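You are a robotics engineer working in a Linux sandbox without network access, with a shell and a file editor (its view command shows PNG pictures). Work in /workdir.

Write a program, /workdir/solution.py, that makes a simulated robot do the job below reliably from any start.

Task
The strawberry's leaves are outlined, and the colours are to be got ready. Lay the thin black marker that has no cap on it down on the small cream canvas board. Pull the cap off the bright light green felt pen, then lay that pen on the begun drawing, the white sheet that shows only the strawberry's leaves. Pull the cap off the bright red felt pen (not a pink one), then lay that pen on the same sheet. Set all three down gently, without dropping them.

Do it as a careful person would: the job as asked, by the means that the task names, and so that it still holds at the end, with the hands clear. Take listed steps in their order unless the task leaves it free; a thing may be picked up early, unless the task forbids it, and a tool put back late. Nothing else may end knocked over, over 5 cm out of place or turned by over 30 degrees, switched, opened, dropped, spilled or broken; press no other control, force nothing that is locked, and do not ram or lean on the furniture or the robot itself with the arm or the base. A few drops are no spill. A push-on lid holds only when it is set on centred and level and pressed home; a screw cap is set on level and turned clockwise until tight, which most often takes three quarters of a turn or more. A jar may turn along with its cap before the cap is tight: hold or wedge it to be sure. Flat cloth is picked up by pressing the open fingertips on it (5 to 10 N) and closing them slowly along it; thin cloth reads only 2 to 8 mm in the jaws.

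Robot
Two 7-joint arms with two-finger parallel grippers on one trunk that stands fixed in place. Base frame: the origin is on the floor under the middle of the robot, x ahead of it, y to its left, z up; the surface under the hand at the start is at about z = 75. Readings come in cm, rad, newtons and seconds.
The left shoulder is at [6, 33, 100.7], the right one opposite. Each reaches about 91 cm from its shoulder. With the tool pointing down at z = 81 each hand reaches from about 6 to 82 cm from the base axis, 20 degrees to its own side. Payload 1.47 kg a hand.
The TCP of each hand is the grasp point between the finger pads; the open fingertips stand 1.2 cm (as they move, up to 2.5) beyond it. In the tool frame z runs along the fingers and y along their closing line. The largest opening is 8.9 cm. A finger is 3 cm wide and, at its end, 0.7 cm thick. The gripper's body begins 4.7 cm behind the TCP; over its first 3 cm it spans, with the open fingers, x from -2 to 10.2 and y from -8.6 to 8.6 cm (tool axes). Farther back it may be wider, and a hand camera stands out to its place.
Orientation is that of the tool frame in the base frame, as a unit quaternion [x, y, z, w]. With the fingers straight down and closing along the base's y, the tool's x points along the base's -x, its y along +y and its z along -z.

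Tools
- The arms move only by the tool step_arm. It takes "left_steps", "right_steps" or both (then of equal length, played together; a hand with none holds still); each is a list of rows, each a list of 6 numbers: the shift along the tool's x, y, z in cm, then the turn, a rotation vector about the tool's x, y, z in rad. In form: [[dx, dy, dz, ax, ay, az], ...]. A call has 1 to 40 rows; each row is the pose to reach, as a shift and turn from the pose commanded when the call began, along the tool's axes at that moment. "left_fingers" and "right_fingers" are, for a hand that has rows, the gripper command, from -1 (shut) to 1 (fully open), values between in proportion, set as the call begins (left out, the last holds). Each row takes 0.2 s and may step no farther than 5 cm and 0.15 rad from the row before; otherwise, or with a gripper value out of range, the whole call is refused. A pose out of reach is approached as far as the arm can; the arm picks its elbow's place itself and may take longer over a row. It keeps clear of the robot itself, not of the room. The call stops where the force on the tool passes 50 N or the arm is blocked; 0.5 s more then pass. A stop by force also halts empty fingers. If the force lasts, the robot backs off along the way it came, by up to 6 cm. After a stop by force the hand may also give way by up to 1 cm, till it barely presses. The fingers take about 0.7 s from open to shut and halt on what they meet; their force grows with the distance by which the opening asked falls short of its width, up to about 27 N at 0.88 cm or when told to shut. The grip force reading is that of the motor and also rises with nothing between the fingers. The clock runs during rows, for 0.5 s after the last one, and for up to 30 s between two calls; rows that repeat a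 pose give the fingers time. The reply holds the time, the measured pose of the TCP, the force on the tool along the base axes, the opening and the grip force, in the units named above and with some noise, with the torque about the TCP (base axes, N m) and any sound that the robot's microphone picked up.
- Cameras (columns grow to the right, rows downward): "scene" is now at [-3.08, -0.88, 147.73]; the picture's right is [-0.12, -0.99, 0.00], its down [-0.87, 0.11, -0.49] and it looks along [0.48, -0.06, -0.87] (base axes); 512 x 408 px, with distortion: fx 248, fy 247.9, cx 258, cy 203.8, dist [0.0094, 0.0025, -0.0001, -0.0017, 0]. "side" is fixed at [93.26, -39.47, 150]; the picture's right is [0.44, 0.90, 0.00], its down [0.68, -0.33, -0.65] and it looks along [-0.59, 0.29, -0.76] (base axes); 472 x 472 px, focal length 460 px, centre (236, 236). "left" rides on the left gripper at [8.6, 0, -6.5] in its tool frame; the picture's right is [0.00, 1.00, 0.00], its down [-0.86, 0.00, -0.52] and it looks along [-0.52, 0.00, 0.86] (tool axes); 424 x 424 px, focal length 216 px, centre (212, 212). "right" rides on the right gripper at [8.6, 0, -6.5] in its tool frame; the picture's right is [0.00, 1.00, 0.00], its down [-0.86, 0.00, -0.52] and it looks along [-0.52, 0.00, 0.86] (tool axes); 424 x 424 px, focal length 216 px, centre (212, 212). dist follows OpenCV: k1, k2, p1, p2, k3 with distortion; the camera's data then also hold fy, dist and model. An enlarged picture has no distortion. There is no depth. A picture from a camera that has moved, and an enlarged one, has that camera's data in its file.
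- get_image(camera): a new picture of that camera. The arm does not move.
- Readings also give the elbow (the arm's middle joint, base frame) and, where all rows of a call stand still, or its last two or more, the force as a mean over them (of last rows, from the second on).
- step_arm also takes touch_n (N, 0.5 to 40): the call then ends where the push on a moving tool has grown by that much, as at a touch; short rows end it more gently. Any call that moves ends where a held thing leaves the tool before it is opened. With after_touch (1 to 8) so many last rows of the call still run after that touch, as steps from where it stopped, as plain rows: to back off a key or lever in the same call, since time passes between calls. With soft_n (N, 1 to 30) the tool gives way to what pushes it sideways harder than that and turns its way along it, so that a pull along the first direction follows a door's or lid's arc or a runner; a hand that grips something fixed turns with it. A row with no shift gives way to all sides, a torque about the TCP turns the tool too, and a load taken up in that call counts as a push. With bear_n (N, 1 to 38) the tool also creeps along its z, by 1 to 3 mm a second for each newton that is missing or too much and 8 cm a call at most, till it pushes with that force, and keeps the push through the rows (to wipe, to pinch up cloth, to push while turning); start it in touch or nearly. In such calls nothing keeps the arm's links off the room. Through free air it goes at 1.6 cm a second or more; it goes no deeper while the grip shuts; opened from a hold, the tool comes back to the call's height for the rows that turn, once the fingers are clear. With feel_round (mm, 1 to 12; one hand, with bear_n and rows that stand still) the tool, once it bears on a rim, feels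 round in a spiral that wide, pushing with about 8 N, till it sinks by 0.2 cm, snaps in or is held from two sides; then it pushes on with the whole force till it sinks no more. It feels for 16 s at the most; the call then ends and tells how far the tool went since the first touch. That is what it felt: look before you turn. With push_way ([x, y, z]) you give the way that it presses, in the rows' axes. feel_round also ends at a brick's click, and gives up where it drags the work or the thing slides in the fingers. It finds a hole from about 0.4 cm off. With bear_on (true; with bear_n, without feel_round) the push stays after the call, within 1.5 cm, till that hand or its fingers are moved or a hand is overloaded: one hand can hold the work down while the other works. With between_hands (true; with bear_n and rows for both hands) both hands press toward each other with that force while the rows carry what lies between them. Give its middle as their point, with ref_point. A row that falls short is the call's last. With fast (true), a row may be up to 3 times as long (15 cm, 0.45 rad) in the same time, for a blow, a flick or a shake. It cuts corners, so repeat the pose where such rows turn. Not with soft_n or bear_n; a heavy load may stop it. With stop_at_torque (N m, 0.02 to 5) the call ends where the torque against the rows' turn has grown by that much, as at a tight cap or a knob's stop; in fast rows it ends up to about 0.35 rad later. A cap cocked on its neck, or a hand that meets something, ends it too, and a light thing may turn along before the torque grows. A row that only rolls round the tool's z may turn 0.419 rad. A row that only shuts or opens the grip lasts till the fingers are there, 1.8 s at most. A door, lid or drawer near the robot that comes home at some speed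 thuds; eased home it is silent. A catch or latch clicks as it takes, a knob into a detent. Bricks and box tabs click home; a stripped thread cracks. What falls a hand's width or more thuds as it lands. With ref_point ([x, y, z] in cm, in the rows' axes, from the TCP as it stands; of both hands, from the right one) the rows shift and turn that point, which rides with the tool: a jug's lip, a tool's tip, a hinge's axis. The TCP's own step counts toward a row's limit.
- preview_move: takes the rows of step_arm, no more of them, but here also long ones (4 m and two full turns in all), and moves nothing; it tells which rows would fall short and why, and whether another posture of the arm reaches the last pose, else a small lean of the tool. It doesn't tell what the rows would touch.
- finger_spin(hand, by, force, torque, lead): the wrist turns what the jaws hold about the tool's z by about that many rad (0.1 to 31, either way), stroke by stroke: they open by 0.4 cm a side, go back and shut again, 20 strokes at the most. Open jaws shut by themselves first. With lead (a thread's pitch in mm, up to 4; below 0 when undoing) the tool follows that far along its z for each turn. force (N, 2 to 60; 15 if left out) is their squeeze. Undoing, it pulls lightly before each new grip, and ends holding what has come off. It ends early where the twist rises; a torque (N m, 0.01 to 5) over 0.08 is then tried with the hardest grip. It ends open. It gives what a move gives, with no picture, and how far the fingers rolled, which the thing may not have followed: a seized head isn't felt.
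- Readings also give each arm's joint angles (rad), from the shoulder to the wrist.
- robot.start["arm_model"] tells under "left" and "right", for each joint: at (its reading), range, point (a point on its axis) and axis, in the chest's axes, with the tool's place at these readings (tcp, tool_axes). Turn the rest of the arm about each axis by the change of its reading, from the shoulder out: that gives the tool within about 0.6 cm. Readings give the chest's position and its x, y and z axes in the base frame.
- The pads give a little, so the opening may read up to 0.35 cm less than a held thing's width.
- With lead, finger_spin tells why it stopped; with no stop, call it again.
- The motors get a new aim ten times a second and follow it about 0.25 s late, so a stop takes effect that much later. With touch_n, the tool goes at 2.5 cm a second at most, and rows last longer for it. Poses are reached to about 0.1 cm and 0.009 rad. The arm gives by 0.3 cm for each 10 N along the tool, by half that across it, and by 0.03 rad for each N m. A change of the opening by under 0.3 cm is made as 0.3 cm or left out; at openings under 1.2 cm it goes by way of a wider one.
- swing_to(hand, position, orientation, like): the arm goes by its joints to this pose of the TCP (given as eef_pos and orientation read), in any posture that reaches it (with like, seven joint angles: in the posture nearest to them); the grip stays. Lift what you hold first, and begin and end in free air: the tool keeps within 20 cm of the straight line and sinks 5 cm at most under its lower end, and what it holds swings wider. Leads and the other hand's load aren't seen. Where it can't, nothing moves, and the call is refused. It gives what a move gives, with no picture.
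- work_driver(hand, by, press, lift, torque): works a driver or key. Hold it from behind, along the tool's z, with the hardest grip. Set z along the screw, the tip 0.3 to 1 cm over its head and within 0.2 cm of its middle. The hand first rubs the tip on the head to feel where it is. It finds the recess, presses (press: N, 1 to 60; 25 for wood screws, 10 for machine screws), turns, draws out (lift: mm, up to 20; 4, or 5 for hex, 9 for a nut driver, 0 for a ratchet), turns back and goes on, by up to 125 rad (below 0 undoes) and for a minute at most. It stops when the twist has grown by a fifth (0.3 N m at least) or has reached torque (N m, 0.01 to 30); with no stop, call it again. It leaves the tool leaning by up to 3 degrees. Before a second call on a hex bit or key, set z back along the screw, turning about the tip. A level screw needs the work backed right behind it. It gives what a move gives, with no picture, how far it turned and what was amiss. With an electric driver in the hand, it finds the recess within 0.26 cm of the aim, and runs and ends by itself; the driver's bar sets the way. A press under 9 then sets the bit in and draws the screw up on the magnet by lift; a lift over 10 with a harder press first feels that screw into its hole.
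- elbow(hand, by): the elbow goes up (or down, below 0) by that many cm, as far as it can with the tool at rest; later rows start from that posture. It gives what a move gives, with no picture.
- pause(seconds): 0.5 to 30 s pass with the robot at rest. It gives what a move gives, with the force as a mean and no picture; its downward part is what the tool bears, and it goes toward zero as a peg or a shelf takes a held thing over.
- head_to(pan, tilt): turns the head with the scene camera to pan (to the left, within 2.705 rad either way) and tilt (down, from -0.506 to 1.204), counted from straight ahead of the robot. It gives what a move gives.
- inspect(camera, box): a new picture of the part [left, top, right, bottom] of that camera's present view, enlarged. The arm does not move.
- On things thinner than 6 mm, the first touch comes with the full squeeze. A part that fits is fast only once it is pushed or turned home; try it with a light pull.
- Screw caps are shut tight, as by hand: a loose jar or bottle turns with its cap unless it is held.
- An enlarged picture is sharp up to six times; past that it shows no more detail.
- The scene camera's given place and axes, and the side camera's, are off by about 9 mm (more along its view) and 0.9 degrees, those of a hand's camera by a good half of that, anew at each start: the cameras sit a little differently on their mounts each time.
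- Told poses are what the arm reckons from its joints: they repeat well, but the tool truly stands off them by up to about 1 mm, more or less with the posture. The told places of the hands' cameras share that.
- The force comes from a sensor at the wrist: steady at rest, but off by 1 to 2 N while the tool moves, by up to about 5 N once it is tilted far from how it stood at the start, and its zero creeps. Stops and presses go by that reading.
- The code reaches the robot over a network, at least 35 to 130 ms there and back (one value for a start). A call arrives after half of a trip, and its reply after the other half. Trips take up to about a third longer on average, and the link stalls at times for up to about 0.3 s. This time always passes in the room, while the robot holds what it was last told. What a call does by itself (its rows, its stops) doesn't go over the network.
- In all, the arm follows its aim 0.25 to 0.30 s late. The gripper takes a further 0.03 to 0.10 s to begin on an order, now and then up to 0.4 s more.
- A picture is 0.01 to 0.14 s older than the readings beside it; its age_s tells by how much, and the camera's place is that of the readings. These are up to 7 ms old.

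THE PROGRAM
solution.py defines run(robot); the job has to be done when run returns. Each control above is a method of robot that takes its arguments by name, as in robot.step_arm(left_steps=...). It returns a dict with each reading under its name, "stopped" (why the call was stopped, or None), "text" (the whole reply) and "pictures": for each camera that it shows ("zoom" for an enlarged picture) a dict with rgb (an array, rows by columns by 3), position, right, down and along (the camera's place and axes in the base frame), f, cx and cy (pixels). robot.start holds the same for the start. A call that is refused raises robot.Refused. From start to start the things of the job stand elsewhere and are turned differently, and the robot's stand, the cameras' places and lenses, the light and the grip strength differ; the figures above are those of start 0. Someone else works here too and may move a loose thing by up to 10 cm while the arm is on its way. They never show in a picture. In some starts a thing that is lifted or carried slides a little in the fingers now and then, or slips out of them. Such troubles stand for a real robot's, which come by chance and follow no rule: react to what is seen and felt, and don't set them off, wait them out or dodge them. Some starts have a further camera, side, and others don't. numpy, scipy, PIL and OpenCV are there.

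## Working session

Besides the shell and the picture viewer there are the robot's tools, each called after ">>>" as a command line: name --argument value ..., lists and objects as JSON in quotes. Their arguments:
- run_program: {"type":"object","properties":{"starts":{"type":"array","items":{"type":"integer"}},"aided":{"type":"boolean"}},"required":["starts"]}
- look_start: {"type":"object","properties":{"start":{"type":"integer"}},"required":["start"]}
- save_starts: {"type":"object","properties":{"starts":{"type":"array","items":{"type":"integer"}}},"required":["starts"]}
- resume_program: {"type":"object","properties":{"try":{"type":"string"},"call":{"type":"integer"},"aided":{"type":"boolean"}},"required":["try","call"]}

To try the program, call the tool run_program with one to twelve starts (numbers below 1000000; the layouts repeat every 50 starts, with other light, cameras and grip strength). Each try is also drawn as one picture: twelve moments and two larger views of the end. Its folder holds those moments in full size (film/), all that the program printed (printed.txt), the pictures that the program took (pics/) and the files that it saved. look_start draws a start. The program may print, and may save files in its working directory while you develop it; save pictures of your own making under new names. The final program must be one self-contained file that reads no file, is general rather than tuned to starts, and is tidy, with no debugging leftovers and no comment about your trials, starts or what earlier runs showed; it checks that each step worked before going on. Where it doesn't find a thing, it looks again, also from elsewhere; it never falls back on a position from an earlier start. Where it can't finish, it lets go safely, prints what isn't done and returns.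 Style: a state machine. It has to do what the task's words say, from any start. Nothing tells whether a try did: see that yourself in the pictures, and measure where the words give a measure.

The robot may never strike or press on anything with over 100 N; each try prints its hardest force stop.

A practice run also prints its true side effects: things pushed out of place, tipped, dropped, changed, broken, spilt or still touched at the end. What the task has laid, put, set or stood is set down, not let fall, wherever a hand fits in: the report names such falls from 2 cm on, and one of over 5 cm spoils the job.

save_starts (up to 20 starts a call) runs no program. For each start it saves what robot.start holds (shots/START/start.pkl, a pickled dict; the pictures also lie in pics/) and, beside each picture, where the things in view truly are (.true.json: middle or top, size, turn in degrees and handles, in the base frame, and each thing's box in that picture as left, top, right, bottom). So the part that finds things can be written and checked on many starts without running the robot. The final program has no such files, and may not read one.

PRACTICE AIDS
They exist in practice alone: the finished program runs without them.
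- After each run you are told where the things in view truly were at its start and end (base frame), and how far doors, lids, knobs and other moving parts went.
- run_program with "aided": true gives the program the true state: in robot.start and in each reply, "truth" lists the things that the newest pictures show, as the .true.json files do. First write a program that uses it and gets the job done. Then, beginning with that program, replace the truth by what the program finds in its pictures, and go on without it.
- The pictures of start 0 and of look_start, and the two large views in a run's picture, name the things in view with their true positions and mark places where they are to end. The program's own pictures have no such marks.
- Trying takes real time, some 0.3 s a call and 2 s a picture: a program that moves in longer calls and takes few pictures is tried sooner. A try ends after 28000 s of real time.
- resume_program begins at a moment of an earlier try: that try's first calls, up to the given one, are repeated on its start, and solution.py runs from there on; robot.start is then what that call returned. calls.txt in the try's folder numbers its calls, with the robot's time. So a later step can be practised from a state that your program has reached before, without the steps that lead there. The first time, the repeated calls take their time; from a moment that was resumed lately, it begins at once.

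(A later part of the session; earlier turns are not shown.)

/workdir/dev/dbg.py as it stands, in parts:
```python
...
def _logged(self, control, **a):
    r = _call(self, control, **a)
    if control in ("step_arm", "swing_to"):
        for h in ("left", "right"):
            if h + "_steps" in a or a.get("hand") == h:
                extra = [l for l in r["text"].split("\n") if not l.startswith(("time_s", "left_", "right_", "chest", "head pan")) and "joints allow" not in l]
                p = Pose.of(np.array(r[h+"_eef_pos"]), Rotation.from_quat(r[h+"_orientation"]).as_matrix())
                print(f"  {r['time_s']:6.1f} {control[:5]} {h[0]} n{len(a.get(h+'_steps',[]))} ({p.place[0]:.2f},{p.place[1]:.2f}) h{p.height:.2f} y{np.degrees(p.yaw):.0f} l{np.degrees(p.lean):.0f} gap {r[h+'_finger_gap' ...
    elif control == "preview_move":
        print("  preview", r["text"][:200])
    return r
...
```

```bash
cd /workdir/dev; sed -i 's/and "joints allow" not in l\]/and "joints allow" not in l and "stops so far" not in l]/; s/e\[:110\]/e[:170]/' dbg.py; cd ../runs; cat > ../dev/log.sh <<'EOF'
#!/bin/bash
sed -e "s/, 'stops so far[^']*'//; s/\['stops so far[^']*'\]//" /workdir/runs/$1*/printed.txt | grep -v "pic.*flats" | cut -c1-${2:-230}
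EOF
chmod +x ../dev/log.sh; ../dev/log.sh 008_start2 | awk '/== uncap/{f=1} /== survey/{f=0} f||/rod red|^[A-Z]/'
```

```text
== uncap green pen
    68.7 step_ r n1 (36.57,-11.62) h8.88 y-1 l0 gap 3.57 F[0.1, -0.1, 0.1] q[-1.2, 0.5, 1.9, 2.5, -0.6, 0.9, 1.1] 
    70.5 step_ r n5 (41.44,-11.98) h1.96 y0 l12 gap 3.57 F[-0.3, 0.3, 0.4] q[-0.7, 0.6, 1.2, 2.2, -0.6, 1.0, 0.9] 
    73.6 step_ r n12 (41.44,-11.99) h0.25 y0 l12 gap 3.57 F[-0.3, 0.1, 0.3] q[-0.6, 0.7, 1.2, 2.2, -0.6, 0.9, 0.9] 
    74.9 step_ r n1 (41.45,-11.99) h0.25 y0 l12 gap 1.29 F[-0.2, 0.3, 0.2] q[-0.6, 0.7, 1.2, 2.2, -0.6, 0.9, 0.9] 
    78.6 swing l n0 (32.00,16.02) h13.05 y-180 l0 gap 8.89 F[0.1, 0.1, -0.3] q[0.7, -0.5, -0.1, 2.7, -0.1, 0.9, -2.5] 
    81.3 step_ l n10 (29.70,-12.06) h8.93 y-180 l12 gap 8.89 F[-0.3, -0.5, -0.6] q[1.0, 0.2, 0.2, 2.1, -0.3, 0.8, -1.7] 
    82.8 step_ l n1 (29.69,-12.11) h8.92 y-180 l12 gap 3.57 F[0.4, -0.4, -0.4] q[1.0, 0.2, 0.2, 2.1, -0.3, 0.8, -1.7] 
    84.3 step_ l n4 (29.93,-11.97) h1.98 y-180 l12 gap 3.57 F[-0.3, -0.3, -0.7] q[1.0, 0.3, 0.1, 2.2, -0.4, 0.6, -1.7] 
    87.4 step_ l n12 (29.86,-12.07) h0.26 y-180 l12 gap 3.57 F[0.1, -0.3, -0.1] q[1.0, 0.4, 0.1, 2.2, -0.5, 0.6, -1.6] 
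    88.5 step_ l n1 (29.85,-12.07) h0.27 y-180 l12 gap 1.29 F[0.0, -0.1, -0.1] q[1.0, 0.4, 0.1, 2.2, -0.5, 0.6, -1.6] 
    93.6 step_ r n22 (46.91,-11.92) h0.27 y0 l12 gap 1.29 F[-0.5, 0.0, 0.5] q[-0.5, 0.8, 1.1, 2.0, -0.7, 1.0, 0.9] ['heard: pop']
    94.7 step_ l n1 (29.81,-12.10) h0.30 y-180 l12 gap 2.58 F[0.4, -0.3, -0.6] q[1.0, 0.4, 0.1, 2.2, -0.5, 0.6, -1.6] 
    96.2 step_ l n4 (29.76,-12.10) h8.94 y-180 l12 gap 2.58 F[0.3, -0.1, -0.2] q[1.0, 0.2, 0.2, 2.1, -0.3, 0.8, -1.7] 
    97.3 step_ r n1 (46.91,-11.94) h0.27 y0 l12 gap 2.58 F[-0.4, 0.0, 0.4] q[-0.5, 0.8, 1.1, 2.0, -0.7, 1.0, 0.9] 
    98.8 step_ r n4 (46.93,-12.01) h8.99 y0 l12 gap 2.58 F[-0.2, 0.0, -0.3] q[-0.7, 0.6, 1.2, 2.0, -0.5, 1.2, 0.8] 
  pic18 rod red pen (36.03,-21.84) a-0.6 L14.31 w1.40
  pic20 rod red pen (35.66,-22.00) a0.2 L14.54 w1.30
== uncap red pen
   153.4 step_ r n1 (35.88,-21.84) h8.89 y-0 l0 gap 3.61 F[-0.2, 0.1, 0.1] q[-2.1, 0.4, 2.5, 2.7, -0.4, 0.8, 0.6] 
   155.2 step_ r n5 (41.43,-21.94) h1.95 y0 l12 gap 3.61 F[-0.4, 0.1, -0.1] q[-2.0, -0.2, 2.3, 2.4, 0.3, 0.8, 0.1] 
   158.4 step_ r n12 (41.45,-22.03) h0.29 y0 l12 gap 3.61 F[-0.1, 0.2, 0.3] q[-2.1, -0.3, 2.3, 2.4, 0.3, 0.8, 0.0] 
   159.4 step_ r n1 (41.45,-22.03) h0.29 y0 l12 gap 1.29 F[-0.4, 0.1, 0.3] q[-2.1, -0.3, 2.3, 2.4, 0.3, 0.8, 0.0] 
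   163.1 swing l n0 (32.00,16.01) h12.99 y180 l0 gap 8.89 F[0.3, -0.1, -0.2] q[0.7, -0.5, -0.1, 2.7, -0.1, 0.9, -2.5] 
   166.0 step_ l n13 (32.58,-15.71) h9.74 y-180 l10 gap 8.89 F[0.0, -0.6, -0.1] q[1.0, 0.3, 0.1, 1.9, -0.3, 0.8, -1.8] ['left hand out of reach, approached as far as the arm can: row 11 (row 11: the arm would meet the other arm; s
UNCAP: the left hand did not get to [ 30. -22.]
== recover red pen
   167.1 step_ r n1 (41.45,-22.05) h0.29 y0 l12 gap 2.58 F[-0.4, 0.0, 0.0] q[-2.1, -0.3, 2.3, 2.4, 0.3, 0.8, 0.0] 
   168.6 step_ r n4 (41.42,-22.04) h8.94 y0 l12 gap 2.58 F[-0.1, 0.0, 0.2] q[-1.9, 0.0, 2.2, 2.3, 0.0, 1.0, 0.2] 
   173.3 step_ l n20 (52.00,26.31) h13.19 y-67 l5 gap 8.89 F[0.0, -0.1, -0.5] q[0.5, 0.1, -0.3, 2.1, -0.0, 1.0, -1.0] 
   177.9 step_ l n20 (32.38,59.31) h16.98 y45 l0 gap 8.89 F[0.1, -0.1, -0.1] q[-0.0, -0.4, -0.7, 2.4, -0.3, 1.1, 0.2] 
   179.6 swing l n0 (32.24,59.20) h17.00 y45 l-0 gap 8.89 F[0.0, -0.3, -0.2] q[-0.7, -0.3, -0.1, 2.4, -0.0, 1.0, 0.0] 
   181.1 step_ r n1 (41.45,-22.04) h8.96 y0 l12 gap 8.89 F[-0.5, -0.3, 0.1] q[-1.9, 0.0, 2.2, 2.3, 0.0, 1.0, 0.2] 
   184.2 step_ r n12 (32.26,-59.10) h17.17 y-45 l0 gap 8.89 F[-0.1, 0.1, -0.1] q[-2.8, 0.6, 2.1, 2.4, -0.6, 1.2, 0.5] 
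  pic21 rod red pen (35.67,-22.08) a-0.2 L14.27 w1.40
  pic22 rod red pen (35.71,-22.06) a0.6 L14.51 w1.30
== uncap red pen
   189.6 step_ r n1 (35.55,-22.11) h8.90 y-0 l0 gap 3.61 F[-0.4, 0.1, -0.1] q[-2.1, 0.5, 2.5, 2.7, -0.4, 0.8, 0.6] 
   191.3 step_ r n5 (41.49,-22.07) h1.95 y1 l12 gap 3.61 F[-0.2, 0.0, -0.3] q[-2.0, -0.2, 2.3, 2.4, 0.3, 0.8, 0.0] 
   194.4 step_ r n12 (41.37,-21.91) h0.21 y1 l12 gap 3.61 F[-0.2, 0.1, 0.5] q[-2.0, -0.3, 2.3, 2.4, 0.4, 0.8, -0.0] 
   195.7 step_ r n1 (41.37,-21.91) h0.22 y1 l12 gap 1.29 F[-0.3, 0.2, 0.4] q[-2.0, -0.3, 2.3, 2.4, 0.4, 0.8, -0.0] 
   199.3 swing l n0 (31.95,15.98) h12.98 y-180 l0 gap 8.89 F[0.2, -0.2, 0.2] q[0.7, -0.5, -0.1, 2.7, -0.1, 0.9, -2.5] 
   202.3 step_ l n13 (33.00,-14.83) h9.58 y-179 l10 gap 8.89 F[0.2, 0.3, -0.1] q[1.0, 0.3, 0.1, 1.9, -0.3, 0.8, -1.8] ['left hand out of reach, approached as far as the arm can: row 11 (row 11: the arm would meet the other arm; sh
UNCAP: the left hand did not get to [ 30. -22.]
== recover red pen
   203.3 step_ r n1 (41.47,-21.94) h0.22 y1 l12 gap 2.58 F[-0.6, 0.2, 0.2] q[-2.0, -0.3, 2.3, 2.4, 0.4, 0.8, -0.0] 
   204.9 step_ r n4 (41.52,-21.95) h9.04 y1 l12 gap 2.58 F[-0.3, 0.2, 0.1] q[-1.9, 0.0, 2.1, 2.3, 0.0, 1.0, 0.2] 
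   209.5 step_ l n20 (51.56,26.79) h13.34 y-67 l5 gap 8.89 F[0.1, -0.1, 0.3] q[0.5, 0.1, -0.3, 2.1, -0.1, 1.0, -1.0] 
   214.2 step_ l n20 (32.21,59.20) h16.99 y45 l-0 gap 8.89 F[-0.2, -0.2, -0.2] q[-0.1, -0.4, -0.7, 2.4, -0.3, 1.1, 0.2] 
   215.8 swing l n0 (32.18,59.17) h16.98 y45 l-0 gap 8.89 F[-0.1, 0.0, 0.1] q[-0.7, -0.3, -0.1, 2.4, -0.0, 1.0, 0.0] 
   217.4 step_ r n1 (41.51,-21.94) h9.01 y1 l12 gap 8.89 F[-0.5, 0.1, 0.5] q[-1.9, 0.0, 2.1, 2.3, 0.0, 1.0, 0.2] 
   220.4 step_ r n12 (32.20,-59.15) h17.07 y-45 l0 gap 8.89 F[-0.3, 0.2, 0.0] q[-2.8, 0.6, 2.1, 2.4, -0.6, 1.2, 0.5] 
  pic23 rod red pen (35.72,-22.01) a0.2 L14.27 w1.40
  pic24 rod red pen (35.64,-22.02) a1.0 L14.56 w1.30
  pic26 rod red pen (36.11,-17.06) a-0.3 L14.21 w1.35
  pic27 rod red pen (36.08,-17.03) a0.5 L14.51 w1.35
== uncap red pen
   252.4 step_ r n1 (35.95,-17.10) h8.86 y-0 l0 gap 3.61 F[-0.1, 0.0, 0.2] q[-2.0, 0.3, 2.5, 2.6, -0.3, 0.8, 0.7] 
   254.1 step_ r n5 (41.80,-16.91) h2.03 y0 l12 gap 3.61 F[0.3, 0.1, 0.1] q[-2.0, -0.3, 2.3, 2.3, 0.4, 0.9, 0.1] 
   257.4 step_ r n13 (41.80,-17.05) h0.26 y0 l12 gap 3.61 F[-0.3, 0.1, 0.1] q[-2.0, -0.3, 2.4, 2.3, 0.4, 0.8, 0.1] 
   258.6 step_ r n1 (41.80,-17.05) h0.25 y0 l12 gap 1.29 F[-0.2, 0.1, 0.2] q[-2.0, -0.3, 2.4, 2.3, 0.4, 0.8, 0.1] 
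   262.3 swing l n0 (31.95,16.07) h13.00 y180 l0 gap 8.89 F[0.2, -0.4, 0.0] q[0.7, -0.5, -0.1, 2.7, -0.1, 0.9, -2.5] 
   265.0 step_ l n12 (32.52,-11.83) h9.49 y-180 l10 gap 8.89 F[0.0, -0.6, -0.5] q[0.9, 0.2, 0.2, 2.1, -0.3, 0.8, -1.8] ['left hand out of reach, approached as far as the arm can: row 10 (row 10: the arm would meet the other arm; s
UNCAP: the left hand did not get to [ 30. -17.]
== recover red pen
   266.1 step_ r n1 (41.80,-17.07) h0.25 y0 l12 gap 2.58 F[-0.4, -0.1, 0.2] q[-2.0, -0.3, 2.4, 2.3, 0.4, 0.8, 0.1] 
   267.6 step_ r n4 (41.80,-17.06) h9.01 y0 l12 gap 2.58 F[-0.6, 0.1, -0.3] q[-1.9, -0.1, 2.2, 2.3, 0.2, 1.0, 0.3] 
   272.3 step_ l n20 (50.10,27.45) h13.25 y-67 l5 gap 8.89 F[0.2, -0.4, -0.1] q[0.4, 0.0, -0.3, 2.2, -0.1, 1.0, -1.0] 
   277.0 step_ l n20 (32.16,59.11) h17.01 y45 l0 gap 8.89 F[0.2, -0.5, -0.2] q[-0.1, -0.4, -0.6, 2.4, -0.3, 1.1, 0.2] 
   278.6 swing l n0 (32.21,59.15) h16.93 y45 l0 gap 8.89 F[-0.1, -0.3, -0.1] q[-0.7, -0.3, -0.1, 2.4, -0.0, 1.0, 0.0] 
   279.8 step_ r n1 (41.81,-17.05) h8.98 y0 l12 gap 8.89 F[-0.3, 0.1, 0.0] q[-1.9, -0.1, 2.2, 2.3, 0.2, 1.0, 0.3] 
   283.5 step_ r n14 (32.36,-59.10) h17.17 y-45 l-0 gap 8.89 F[0.0, 0.1, -0.4] q[-2.8, 0.6, 2.1, 2.4, -0.6, 1.2, 0.5] 
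  pic28 rod red pen (36.06,-17.15) a-0.0 L14.26 w1.35
  pic30 rod red pen (36.08,-17.15) a0.8 L14.55 w1.35
== uncap red pen
   289.6 step_ r n1 (35.88,-17.22) h8.81 y0 l0 gap 3.57 F[-0.5, 0.2, 0.0] q[-2.1, 0.3, 2.5, 2.6, -0.3, 0.8, 0.7] 
   291.3 step_ r n5 (41.87,-17.01) h1.98 y1 l12 gap 3.57 F[0.0, 0.2, -0.2] q[-2.0, -0.3, 2.4, 2.3, 0.3, 0.9, 0.1] 
   294.4 step_ r n12 (41.84,-17.08) h0.23 y1 l12 gap 3.57 F[-0.4, 0.0, 0.0] q[-2.1, -0.3, 2.4, 2.3, 0.4, 0.8, 0.1] 
   295.6 step_ r n1 (41.84,-17.09) h0.23 y1 l12 gap 1.29 F[-0.3, 0.2, -0.1] q[-2.1, -0.3, 2.4, 2.3, 0.4, 0.8, 0.1] 
   299.3 swing l n0 (31.96,15.98) h12.97 y-180 l-0 gap 8.89 F[0.3, -0.4, 0.3] q[0.7, -0.5, -0.1, 2.7, -0.1, 0.9, -2.5] 
   302.2 step_ l n12 (32.01,-13.05) h9.48 y-179 l11 gap 8.89 F[0.5, -0.3, -0.4] q[1.0, 0.3, 0.2, 2.0, -0.3, 0.8, -1.8] ['left hand out of reach, approached as far as the arm can: row 11 (row 11: the arm would meet the other arm; s
UNCAP: the left hand did not get to [ 30. -17.]
== recover red pen
   303.3 step_ r n1 (41.84,-17.10) h0.23 y1 l12 gap 2.58 F[-0.2, 0.1, 0.3] q[-2.1, -0.3, 2.4, 2.3, 0.4, 0.8, 0.1] 
   304.8 step_ r n4 (41.82,-17.08) h9.05 y1 l12 gap 2.58 F[-0.5, 0.0, -0.2] q[-1.9, -0.1, 2.3, 2.3, 0.1, 1.0, 0.3] 
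   307.1 step_ l n20 (40.02,-4.22) h10.72 y-151 l10 gap 8.89 F[0.8, 0.4, -0.9] q[0.8, 0.2, 0.1, 2.1, -0.3, 0.9, -1.6] ['stops so far: 1, the hardest at 50 N', 'stopped in row 9 (right hand): the force on the tool passed its limit 
RECOVER: the left hand did not get to [32. 59.]
   308.6 step_ r n1 (42.67,-16.93) h9.40 y-0 l13 gap 8.89 F[-0.7, -0.2, -0.3] q[-1.9, -0.1, 2.3, 2.2, 0.2, 1.1, 0.3] 
   312.1 step_ r n14 (32.16,-59.17) h16.92 y-45 l0 gap 8.89 F[0.1, 0.2, -0.2] q[-2.8, 0.6, 2.1, 2.4, -0.6, 1.2, 0.5] 
  pic31 rod red pen (36.06,-17.24) a0.4 L14.26 w1.35
  pic32 rod red pen (36.03,-17.23) a1.3 L14.56 w1.35
  pic34 rod red pen (37.05,-8.08) a-1.2 L14.15 w1.35
  pic36 rod red pen (37.02,-8.00) a-0.1 L14.60 w1.35
== uncap red pen
   356.2 step_ r n1 (37.10,-8.07) h9.09 y-1 l0 gap 3.65 F[-0.1, 0.2, -0.2] q[-1.7, 0.1, 2.4, 2.5, -0.1, 0.8, 0.8] 
   357.9 step_ r n5 (42.91,-8.09) h1.99 y-0 l12 gap 3.65 F[0.1, 0.2, 0.0] q[-2.0, -0.4, 2.5, 2.1, 0.4, 0.9, 0.2] 
   361.0 step_ r n12 (42.85,-8.02) h0.29 y-0 l12 gap 3.65 F[-0.4, -0.3, -0.1] q[-2.0, -0.4, 2.5, 2.1, 0.5, 0.9, 0.2] 
   362.3 step_ r n1 (42.85,-8.02) h0.29 y-0 l12 gap 1.29 F[-0.4, 0.0, -0.2] q[-2.0, -0.4, 2.5, 2.1, 0.5, 0.9, 0.2] 
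   366.0 swing l n0 (32.01,15.95) h13.01 y180 l0 gap 8.89 F[-0.4, -0.2, 0.0] q[0.7, -0.5, -0.1, 2.7, -0.1, 0.9, -2.5] 
   368.3 step_ l n8 (31.23,-7.88) h8.89 y180 l12 gap 8.89 F[-0.1, -0.2, -0.6] q[0.9, 0.1, 0.2, 2.3, -0.3, 0.7, -1.8] 
   369.8 step_ l n1 (31.21,-7.91) h8.88 y180 l12 gap 3.57 F[0.1, -0.4, -0.9] q[0.9, 0.1, 0.2, 2.3, -0.3, 0.7, -1.8] 
   371.3 step_ l n4 (31.36,-8.00) h2.02 y180 l12 gap 3.57 F[-0.2, 0.1, -0.8] q[0.9, 0.3, 0.2, 2.3, -0.4, 0.5, -1.7] 
   374.6 step_ l n13 (31.25,-7.98) h0.26 y180 l12 gap 3.57 F[-0.1, -0.2, -0.5] q[0.9, 0.3, 0.1, 2.3, -0.5, 0.5, -1.7] 
   375.9 step_ l n1 (31.24,-7.97) h0.26 y180 l12 gap 1.29 F[-0.4, -0.2, -0.4] q[0.9, 0.3, 0.1, 2.3, -0.5, 0.5, -1.7] 
   380.9 step_ r n22 (48.33,-7.97) h0.32 y-0 l12 gap 1.29 F[-0.5, -0.2, -0.2] q[-2.1, -0.6, 2.5, 1.9, 0.5, 1.0, 0.2] ['heard: pop']
   382.0 step_ l n1 (31.24,-7.97) h0.26 y180 l12 gap 2.58 F[-0.2, -0.3, -0.5] q[0.9, 0.3, 0.1, 2.3, -0.5, 0.5, -1.7] 
   383.6 step_ l n4 (31.27,-7.98) h9.00 y180 l12 gap 2.58 F[0.0, 0.3, -0.4] q[0.9, 0.1, 0.2, 2.2, -0.3, 0.7, -1.8] 
   384.7 step_ r n1 (48.30,-7.96) h0.31 y-0 l12 gap 2.58 F[-0.6, -0.3, -0.3] q[-2.1, -0.6, 2.5, 1.9, 0.5, 1.0, 0.2] 
   386.2 step_ r n4 (48.29,-8.06) h8.97 y-0 l12 gap 2.58 F[-0.3, 0.3, -0.1] q[-2.1, -0.4, 2.5, 1.9, 0.4, 1.2, 0.2] 
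  pic38 rod red pen (42.75,-7.99) a-0.8 L13.25 w1.35
  pic40 rod red pen (43.22,-7.87) a0.4 L13.06 w1.35
  pic42 rod red pen None
  pic44 rod red pen (55.85,-12.98) a87.6 L13.38 w1.55
Done: the marker lies on the board and both uncapped pens lie on the drawing.
```

```bash
cd /workdir/runs; ../dev/log.sh 008_start1 | awk '/== uncap/{f=1} /== survey/{f=0} /== recover/{f=0} f||/^[A-Z]/'
```

```text
== uncap green pen
    65.1 step_ r n1 (35.81,-7.19) h9.09 y0 l0 gap 3.6 F[-0.1, 0.2, 0.4] q[-1.1, 0.4, 1.8, 2.4, -0.5, 0.9, 1.1] 
    66.8 step_ r n5 (41.39,-6.90) h1.91 y-0 l12 gap 3.6 F[-0.1, 0.3, 0.3] q[-0.4, 0.6, 1.1, 2.1, -0.5, 0.9, 1.0] 
    69.8 step_ r n12 (41.30,-6.98) h0.31 y-0 l12 gap 3.6 F[-0.1, 0.1, 0.4] q[-0.4, 0.6, 1.0, 2.2, -0.5, 0.9, 1.0] 
    71.0 step_ r n1 (41.30,-6.98) h0.31 y-0 l12 gap 1.27 F[-0.2, 0.1, 0.3] q[-0.4, 0.6, 1.0, 2.2, -0.5, 0.9, 1.0] 
    74.7 swing l n0 (32.01,15.98) h13.03 y-180 l0 gap 8.88 F[-0.2, -0.1, -0.2] q[0.7, -0.5, -0.1, 2.7, -0.1, 0.9, -2.5] 
    76.9 step_ l n8 (29.57,-6.97) h9.00 y-180 l12 gap 8.88 F[0.3, -0.3, 0.0] q[0.9, 0.1, 0.2, 2.3, -0.3, 0.7, -1.8] 
    78.2 step_ l n1 (29.55,-6.95) h9.00 y-180 l12 gap 3.65 F[0.4, 0.0, 0.1] q[0.9, 0.1, 0.2, 2.3, -0.3, 0.7, -1.8] 
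    79.7 step_ l n4 (29.80,-6.97) h2.00 y-180 l12 gap 3.65 F[-0.1, 0.0, 0.0] q[0.9, 0.2, 0.2, 2.3, -0.4, 0.5, -1.7] 
    82.7 step_ l n12 (29.79,-6.98) h0.29 y-180 l12 gap 3.65 F[0.1, -0.3, 0.0] q[0.9, 0.3, 0.2, 2.3, -0.5, 0.5, -1.6] 
    84.0 step_ l n1 (29.79,-6.97) h0.29 y-180 l12 gap 1.27 F[0.0, 0.0, 0.2] q[0.9, 0.3, 0.2, 2.3, -0.5, 0.5, -1.6] 
    89.0 step_ r n22 (46.80,-7.01) h0.32 y-0 l12 gap 1.27 F[-0.4, 0.0, 0.3] q[-0.3, 0.7, 0.9, 2.0, -0.6, 1.0, 0.9] ['heard: pop']
    90.0 step_ l n1 (29.79,-6.98) h0.30 y-180 l12 gap 2.52 F[0.1, 0.1, 0.0] q[0.9, 0.3, 0.2, 2.3, -0.5, 0.5, -1.6] 
    91.5 step_ l n4 (29.85,-6.89) h8.98 y-180 l12 gap 2.52 F[0.3, -0.1, -0.1] q[0.9, 0.1, 0.2, 2.3, -0.3, 0.7, -1.8] 
    92.5 step_ r n1 (46.78,-7.01) h0.32 y-0 l12 gap 2.6 F[-0.4, 0.1, 0.3] q[-0.3, 0.7, 0.9, 2.0, -0.6, 1.0, 0.9] 
    94.0 step_ r n4 (46.84,-7.00) h8.95 y-0 l12 gap 2.6 F[-0.3, -0.1, 0.1] q[-0.4, 0.6, 1.1, 1.9, -0.4, 1.2, 0.9] 
== uncap red pen
   153.4 step_ r n1 (36.05,-17.01) h8.89 y0 l0 gap 3.55 F[-0.1, 0.0, 0.3] q[-2.0, 0.3, 2.5, 2.6, -0.3, 0.8, 0.7] 
   155.0 step_ r n5 (41.39,-16.88) h1.98 y0 l12 gap 3.55 F[-0.2, 0.0, 0.1] q[-2.0, -0.3, 2.3, 2.3, 0.4, 0.9, 0.1] 
   158.0 step_ r n12 (41.46,-16.93) h0.22 y0 l12 gap 3.55 F[-0.3, 0.1, 0.5] q[-2.0, -0.3, 2.4, 2.3, 0.4, 0.8, 0.1] 
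   159.3 step_ r n1 (41.47,-16.93) h0.23 y0 l12 gap 1.27 F[-0.3, 0.2, 0.4] q[-2.0, -0.3, 2.4, 2.3, 0.4, 0.8, 0.1] 
   162.9 swing l n0 (31.95,15.97) h12.99 y-180 l0 gap 8.88 F[0.1, -0.1, -0.3] q[0.7, -0.5, -0.1, 2.7, -0.1, 0.9, -2.5] 
   165.6 step_ l n12 (31.62,-12.52) h9.69 y-180 l10 gap 8.88 F[-0.2, -0.2, 0.4] q[0.9, 0.2, 0.2, 2.1, -0.3, 0.8, -1.8] ['left hand out of reach, approached as far as the arm can: row 10 (row 10: the arm would meet the other arm; s
UNCAP: the left hand did not get to [ 30. -17.]
RECOVER: the left hand did not get to [32. 59.]
== uncap red pen
   190.5 step_ r n1 (36.01,-17.01) h8.82 y-0 l1 gap 3.55 F[-0.2, 0.1, 0.3] q[-2.0, 0.3, 2.5, 2.6, -0.3, 0.8, 0.7] 
   192.2 step_ r n5 (41.33,-16.95) h1.96 y-0 l13 gap 3.55 F[-0.3, 0.2, 0.2] q[-2.0, -0.3, 2.3, 2.3, 0.4, 0.9, 0.1] 
   195.2 step_ r n12 (41.42,-16.90) h0.24 y-0 l13 gap 3.55 F[-0.2, 0.4, 0.5] q[-2.0, -0.3, 2.4, 2.3, 0.4, 0.8, 0.1] 
   196.4 step_ r n1 (41.43,-16.90) h0.24 y-0 l13 gap 1.27 F[-0.1, 0.3, 0.5] q[-2.0, -0.3, 2.4, 2.3, 0.4, 0.8, 0.1] 
   200.1 swing l n0 (31.97,15.93) h12.96 y180 l-0 gap 8.88 F[0.5, -0.1, 0.2] q[0.7, -0.5, -0.1, 2.7, -0.1, 0.9, -2.5] 
   202.7 step_ l n12 (31.80,-12.36) h9.55 y-179 l11 gap 8.88 F[0.4, -0.1, -0.3] q[0.9, 0.2, 0.2, 2.1, -0.3, 0.8, -1.8] ['left hand out of reach, approached as far as the arm can: row 10 (row 10: the arm would meet the other arm; s
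UNCAP: the left hand did not get to [ 30. -17.]
== uncap red pen
   253.6 step_ r n1 (37.53,-12.12) h8.83 y-1 l1 gap 3.55 F[0.1, -0.1, 0.5] q[-1.8, 0.2, 2.4, 2.5, -0.2, 0.8, 0.7] 
   255.2 step_ r n5 (42.77,-12.09) h1.94 y-1 l13 gap 3.55 F[-0.2, 0.6, 0.5] q[-2.0, -0.4, 2.4, 2.2, 0.4, 0.9, 0.2] 
   258.3 step_ r n12 (42.76,-12.14) h0.26 y-1 l12 gap 3.55 F[-0.1, 0.3, 0.4] q[-2.0, -0.4, 2.4, 2.2, 0.5, 0.9, 0.1] 
   259.5 step_ r n1 (42.76,-12.14) h0.25 y-1 l12 gap 1.27 F[0.0, 0.3, 0.4] q[-2.0, -0.4, 2.4, 2.2, 0.5, 0.9, 0.1] 
   263.2 swing l n0 (31.97,15.95) h13.04 y180 l0 gap 8.88 F[0.5, -0.1, -0.2] q[0.7, -0.5, -0.1, 2.7, -0.1, 0.9, -2.5] 
   265.6 step_ l n10 (32.39,-8.65) h9.42 y180 l11 gap 8.88 F[0.4, -0.1, -0.2] q[0.9, 0.1, 0.2, 2.2, -0.3, 0.7, -1.9] ['left hand out of reach, approached as far as the arm can: row 9 (row 9: the arm would meet the other arm; shor'
UNCAP: the left hand did not get to [ 31. -12.]
== uncap red pen
   289.9 step_ r n1 (37.44,-12.24) h8.89 y-1 l1 gap 3.55 F[-0.4, 0.1, 0.4] q[-1.9, 0.2, 2.4, 2.5, -0.2, 0.8, 0.7] 
   291.5 step_ r n5 (42.76,-12.16) h1.92 y-1 l13 gap 3.55 F[0.0, 0.1, 0.2] q[-2.0, -0.3, 2.5, 2.2, 0.4, 0.9, 0.2] 
   294.5 step_ r n12 (42.77,-12.13) h0.22 y-1 l13 gap 3.55 F[-0.3, 0.1, 0.4] q[-2.0, -0.4, 2.5, 2.2, 0.4, 0.9, 0.2] 
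   295.8 step_ r n1 (42.77,-12.14) h0.22 y-1 l13 gap 1.27 F[-0.3, 0.3, 0.5] q[-2.0, -0.4, 2.5, 2.2, 0.4, 0.9, 0.2] 
   299.4 swing l n0 (32.05,15.96) h13.03 y180 l0 gap 8.88 F[0.0, -0.1, 0.0] q[0.7, -0.5, -0.1, 2.7, -0.1, 0.9, -2.5] 
   302.1 step_ l n10 (31.86,-9.95) h9.25 y180 l11 gap 8.88 F[0.3, 0.0, 0.1] q[0.9, 0.2, 0.2, 2.2, -0.3, 0.7, -1.9] ['left hand out of reach, approached as far as the arm can: row 10 (row 10: the arm would meet the other arm; sh']
UNCAP: the left hand did not get to [ 31. -12.]
RECOVER: the left hand did not get to [32. 59.]
== uncap red pen
   353.4 step_ r n1 (36.92,-16.98) h8.95 y1 l-0 gap 3.6 F[-0.1, 0.2, 0.2] q[-2.0, 0.3, 2.4, 2.6, -0.3, 0.8, 0.7] 
   355.0 step_ r n5 (42.95,-16.93) h1.98 y1 l12 gap 3.6 F[0.1, -0.1, 0.1] q[-2.0, -0.3, 2.3, 2.3, 0.4, 0.9, 0.1] 
   358.1 step_ r n12 (42.85,-16.98) h0.26 y1 l12 gap 3.6 F[0.0, 0.2, 0.4] q[-2.0, -0.4, 2.4, 2.3, 0.4, 0.9, 0.0] 
   359.3 step_ r n1 (42.85,-16.99) h0.25 y1 l12 gap 1.27 F[0.0, 0.2, 0.4] q[-2.0, -0.4, 2.4, 2.3, 0.4, 0.9, 0.0] 
   362.9 swing l n0 (31.95,15.96) h13.01 y180 l-0 gap 8.88 F[0.3, -0.3, -0.3] q[0.7, -0.5, -0.1, 2.7, -0.1, 0.9, -2.5] 
   365.7 step_ l n12 (33.30,-11.11) h9.72 y-180 l10 gap 8.88 F[0.3, 0.3, -0.3] q[0.9, 0.2, 0.2, 2.1, -0.3, 0.8, -1.9] ['left hand out of reach, approached as far as the arm can: row 10 (row 10: the arm would meet the other arm; sh
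UNCAP: the left hand did not get to [ 31. -17.]
== uncap red pen
   389.6 step_ r n1 (36.93,-17.13) h8.95 y1 l0 gap 3.55 F[-0.4, 0.1, 0.3] q[-2.0, 0.3, 2.5, 2.6, -0.3, 0.8, 0.7] 
   391.2 step_ r n5 (42.90,-16.99) h2.06 y1 l12 gap 3.55 F[0.1, 0.2, 0.7] q[-2.0, -0.3, 2.4, 2.3, 0.3, 0.9, 0.1] 
   394.4 step_ r n13 (42.87,-17.04) h0.19 y1 l12 gap 3.55 F[-0.4, 0.4, 0.5] q[-2.1, -0.3, 2.4, 2.3, 0.4, 0.8, 0.1] 
   395.7 step_ r n1 (42.88,-17.04) h0.19 y1 l12 gap 1.27 F[-0.3, 0.4, 0.5] q[-2.1, -0.3, 2.4, 2.3, 0.4, 0.8, 0.1] 
   399.3 swing l n0 (31.95,16.00) h13.02 y180 l-0 gap 8.88 F[0.0, 0.0, -0.4] q[0.7, -0.5, -0.2, 2.7, -0.1, 0.9, -2.5] 
   402.1 step_ l n12 (33.33,-11.76) h9.51 y-179 l10 gap 8.88 F[0.0, -0.1, 0.0] q[1.0, 0.2, 0.1, 2.1, -0.3, 0.8, -1.9] ['left hand out of reach, approached as far as the arm can: row 10 (row 10: the arm would meet the other arm; sh
UNCAP: the left hand did not get to [ 31. -17.]
Not done: the cap is still on the red pen.
Not done: the red pen is not seen to lie on the begun drawing.
```

```bash
cd /workdir/dev && cat p2.py
```

```text
# ------------------------------------------------------------------------------------------------------------- arms

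class Setback(Exception):
    """A step did not come out as it should."""


@dataclass(frozen=True)
class Pose:
    """A hand pose by its fingertips: their place, the height of their lowest corner over the desk, the direction of
    the camera's side of the hand, and how far the wrist leans to that side."""
    place: np.ndarray
    height: float
    yaw: float
    lean: float = 0.0

    TIP = 2.45

    @classmethod
    def of(cls, tcp, tool):
        lean = -np.arcsin(tool[2, 0])
        tip = tcp + cls.TIP * tool[:, 2]
        return cls(tip[:2], tip[2] - DESK_Z - FINGER_WIDTH / 2 * abs(sin(lean)), atan2(tool[1, 0], tool[0, 0]), lean)

    @property
    def tool(self):
        level, down = np.append(heading(self.yaw), 0.0), np.array([0.0, 0.0, -1.0])
        return np.column_stack([level * cos(self.lean) + down * sin(self.lean), np.cross(down, level),
                                down * cos(self.lean) - level * sin(self.lean)])

    @property
    def tcp(self):
        tip_z = DESK_Z + self.height + FINGER_WIDTH / 2 * abs(sin(self.lean))
        return np.append(self.place, tip_z) - self.TIP * self.tool[:, 2]

    def at(self, height):
        return replace(self, height=height)

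    def moved(self, shift):
        return replace(self, place=self.place + shift)


class Link:
    """The robot, with its newest readings."""

    def __init__(self, robot):
        self.robot = robot
        self.readings = dict(robot.start)

    def call(self, control, **arguments):
        try:
            reply = getattr(self.robot, control)(**arguments)
        except self.robot.Refused as refusal:
            raise Setback(f"{control} was refused: {refusal}") from refusal
        self.readings.update(reply)
        return reply


class Arm:
    """One arm with its gripper and camera."""
    # The right elbow is kept out to the side, so that the left hand has room to work under that forearm.
    REST_JOINTS = {"right": [-2.55, 0.9, 2.04, 2.35, -0.8, 1.38, 0.67], "left": [-0.7, -0.3, 0.0, 2.4, 0.0, 1.0, 0.1]}
    REST_HEIGHT = 17.0
    WRIST_BEHIND_TCP = 24.7

    def __init__(self, link, name):
        self.link, self.name = link, name
        self.side = 1 if name == "left" else -1
        shoulder = np.add(link.readings["arm_model"][name]["point"][1], link.readings["chest position"])
        self.shoulder, self.shoulder_z = shoulder[:2], shoulder[2]
        self.rest = self.polar(37.0, self.side * pi / 4, self.REST_HEIGHT)
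        self.aim = self.measured
        self.shut = False
        self.eye = HandEye()
        if name in link.readings["pictures"]:
            self.eye.picture(link.readings["pictures"][name], *self.measured, self.gap)

    @property
    def measured(self):
        readings = self.link.readings
        return (np.array(readings[f"{self.name}_eef_pos"], float),
                Rotation.from_quat(readings[f"{self.name}_orientation"]).as_matrix())

    @property
    def pose(self):
        return Pose.of(*self.aim)

    @property
    def gap(self):
        return self.link.readings[f"{self.name}_finger_gap"]

    def holds(self, kind):
        return self.shut and kind.width - 0.4 < self.gap < kind.width + 0.45

    def look(self):
        data = self.link.call("get_image", camera=self.name)["pictures"][self.name]
        return self.eye.picture(data, *self.measured, self.gap)

    # Reach

    def polar(self, radius, bearing, height, twist=0.0, lean=0.0):
        return Pose(self.shoulder + radius * heading(bearing), height, bearing + twist, lean)

    def bearing(self, place):
        return atan2(*(place - self.shoulder)[::-1])

    def twist(self, pose):
        """How far the hand is rolled from having its camera on the side away from the shoulder."""
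        return wrap(pose.yaw - self.bearing(pose.place))

    def over(self, box, height, lean=0.0):
        """The pose over the box's middle, along it, that rolls the wrist least."""
        bearing = self.bearing(box.centre)
        return Pose(box.centre, height, bearing + wrap(box.angle - bearing, pi), lean)

    def reaches(self, pose):
        wrist = pose.tcp - self.WRIST_BEHIND_TCP * pose.tool[:, 2]
        return (25.0 < distance(wrist[:2], self.shoulder) and 25.0 < distance(pose.place, self.shoulder)
                and distance(wrist, [*self.shoulder, self.shoulder_z]) < 69.5 and abs(self.twist(pose)) < radians(150))

    def arc(self, start, end, parts):
        """Poses on the way round the shoulder, on which the wrist never rolls through its stop."""
        first, last = (np.array([distance(pose.place, self.shoulder), self.bearing(pose.place), pose.height,
                                 self.twist(pose), pose.lean]) for pose in (start, end))
        return [self.polar(*(first + part * (last - first))) for part in parts]

    def rows(self, poses):
        tcp, tool = self.aim
        return [[*(tool.T @ (pose.tcp - tcp)), *Rotation.from_matrix(tool.T @ pose.tool).as_rotvec()] for pose in poses]

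    # Motion

    def _step(self, poses, **options):
        """Play the poses as rows, and tell whether the call ran to its end."""
        reply = self.link.call("step_arm", **{f"{self.name}_steps": self.rows(poses)}, **options)
        tcp, tool = self.measured
        off_aim = Rotation.from_matrix(tool.T @ poses[-1].tool).magnitude() > 0.02
        self.aim = (tcp, tool if off_aim else poses[-1].tool)
        return not reply["stopped"]

    def travel(self, goal, step=3.5):
        """Move through free air, starting and ending softly."""
        probes = self.arc(self.pose, goal, np.linspace(0, 1, 21))
        count = 20 * max(max(distance(a.tcp, b.tcp) / step, Rotation.from_matrix(a.tool.T @ b.tool).magnitude() / 0.1)
                         for a, b in zip(probes, probes[1:]))
        legs = max(1, ceil(count / 26))
        for leg in range(legs, 0, -1):
            times = np.linspace(0, 1, max(2, ceil(count / legs)) + 1)[1:]
            poses = self.arc(self.pose, goal, (times - 0.35 * np.sin(2 * pi * times) / (2 * pi)) / leg)
            if not self._step(poses) or distance(self.measured[0], poses[-1].tcp) > 0.8:
                raise Setback(f"the {self.name} hand did not get to {np.round(goal.place)}")

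    def swing(self, goal, joints):
        """Go to the goal in the posture nearest to these joint angles."""
        self.link.call("swing_to", hand=self.name, position=list(goal.tcp), like=joints,
                       orientation=list(Rotation.from_matrix(goal.tool).as_quat()))
        self.aim = self.measured
        if distance(self.aim[0], goal.tcp) > 0.8:
            raise Setback(f"the {self.name} hand did not swing to {np.round(goal.place)}")

    def feel(self, goal, force, step):
        """Creep straight toward the goal, and tell whether something pushed back on the way."""
        start = self.pose
        count = max(1, ceil(distance(start.tcp, goal.tcp) / step))
        parts = np.linspace(0, 1, min(count, 40) + 1)[1:]
        return not self._step([replace(goal, place=start.place + part * (goal.place - start.place),
                                       height=start.height + part * (goal.height - start.height)) for part in parts],
                              touch_n=force)

    def lower(self, goal):
        """Come down to the goal, slowly at the last, and tell whether something was touched before."""
        if self.pose.height > goal.height + 2.1:
            self.travel(goal.at(goal.height + 1.8), step=2.0)
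        return self.feel(goal, force=3.0, step=0.15)

    def rise(self, height):
        if self.pose.height < height - 0.3:
            self.travel(self.pose.at(height), step=2.5)

    def fingers(self, gap):
        """Open to the gap, or shut on what is there for a gap of zero."""
        self.shut = gap == 0
        self._step([self.pose], **{f"{self.name}_fingers": min(1.0, 2 * gap / FULL_GAP - 1)})

    def go_to_rest(self):
        """Open the hand and take it to its own side, clear of the head camera's view and of the other arm."""
        if self.pose.height < 8.0:
            self.rise(9.0)
        if self.gap < FULL_GAP - 0.15:
            self.fingers(FULL_GAP)
        if distance(self.pose.tcp, self.rest.tcp) > 1.0:
            if abs(self.twist(self.pose)) < radians(150):
                self.travel(self.rest)
            else:
                self._draw_back()
        joints, wanted = self.link.readings[f"{self.name}_joint angles"], self.REST_JOINTS[self.name]
        if np.abs(np.subtract(joints, wanted)).max() > 0.4 or distance(self.pose.tcp, self.rest.tcp) > 1.0:
            self.swing(self.rest, wanted)

    def _draw_back(self):
        """Come nearer to the shoulder without rolling the wrist, so that a swing starts far from the room."""
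        pose = self.pose
        radius = min(distance(pose.place, self.shoulder), 46.0)
        goal = self.polar(radius, self.bearing(pose.place), max(pose.height, self.REST_HEIGHT), self.twist(pose))
        count = ceil(distance(pose.tcp, goal.tcp) / 3.5)
        if count > 1:
            self._step(self.arc(pose, goal, np.linspace(0, 1, count + 1)[1:]))


class Head:
    """The scene camera, turned to the desk, with its stated place corrected by what the hand cameras find."""
    GREATEST_ERROR = 5.5

    def __init__(self, link):
        self.link = link
        link.call("head_to", pan=0.0, tilt=0.95)
        self.wide = Picture(link.call("get_image", camera="scene")["pictures"]["scene"])
        self.offset = np.zeros(2)

    def correct(self, miss):
        if np.linalg.norm(self.offset + miss) < self.GREATEST_ERROR:
            self.offset = self.offset + miss

    def close_up(self, area):
        """An enlarged picture that takes in the area."""
        corners = [[*area.point(a * area.length / 2, b * area.width / 2) - self.offset, DESK_Z]
                   for a in (-1, 1) for b in (-1, 1)]
        pixels = self.wide.project(corners)
        size = np.array(self.wide.rgb.shape[1::-1], float)
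        half = size / 2 * np.clip((np.ptp(pixels, axis=0) / size).max(), 1 / 6, 1)
        middle = np.clip((pixels.min(0) + pixels.max(0)) / 2, half, size - half)
        box = [int(v) for v in (*(middle - half), *(middle + half))]
        picture = Picture(self.link.call("inspect", camera="scene", box=box)["pictures"]["zoom"])
        picture.position[:2] += self.offset
        return picture
```

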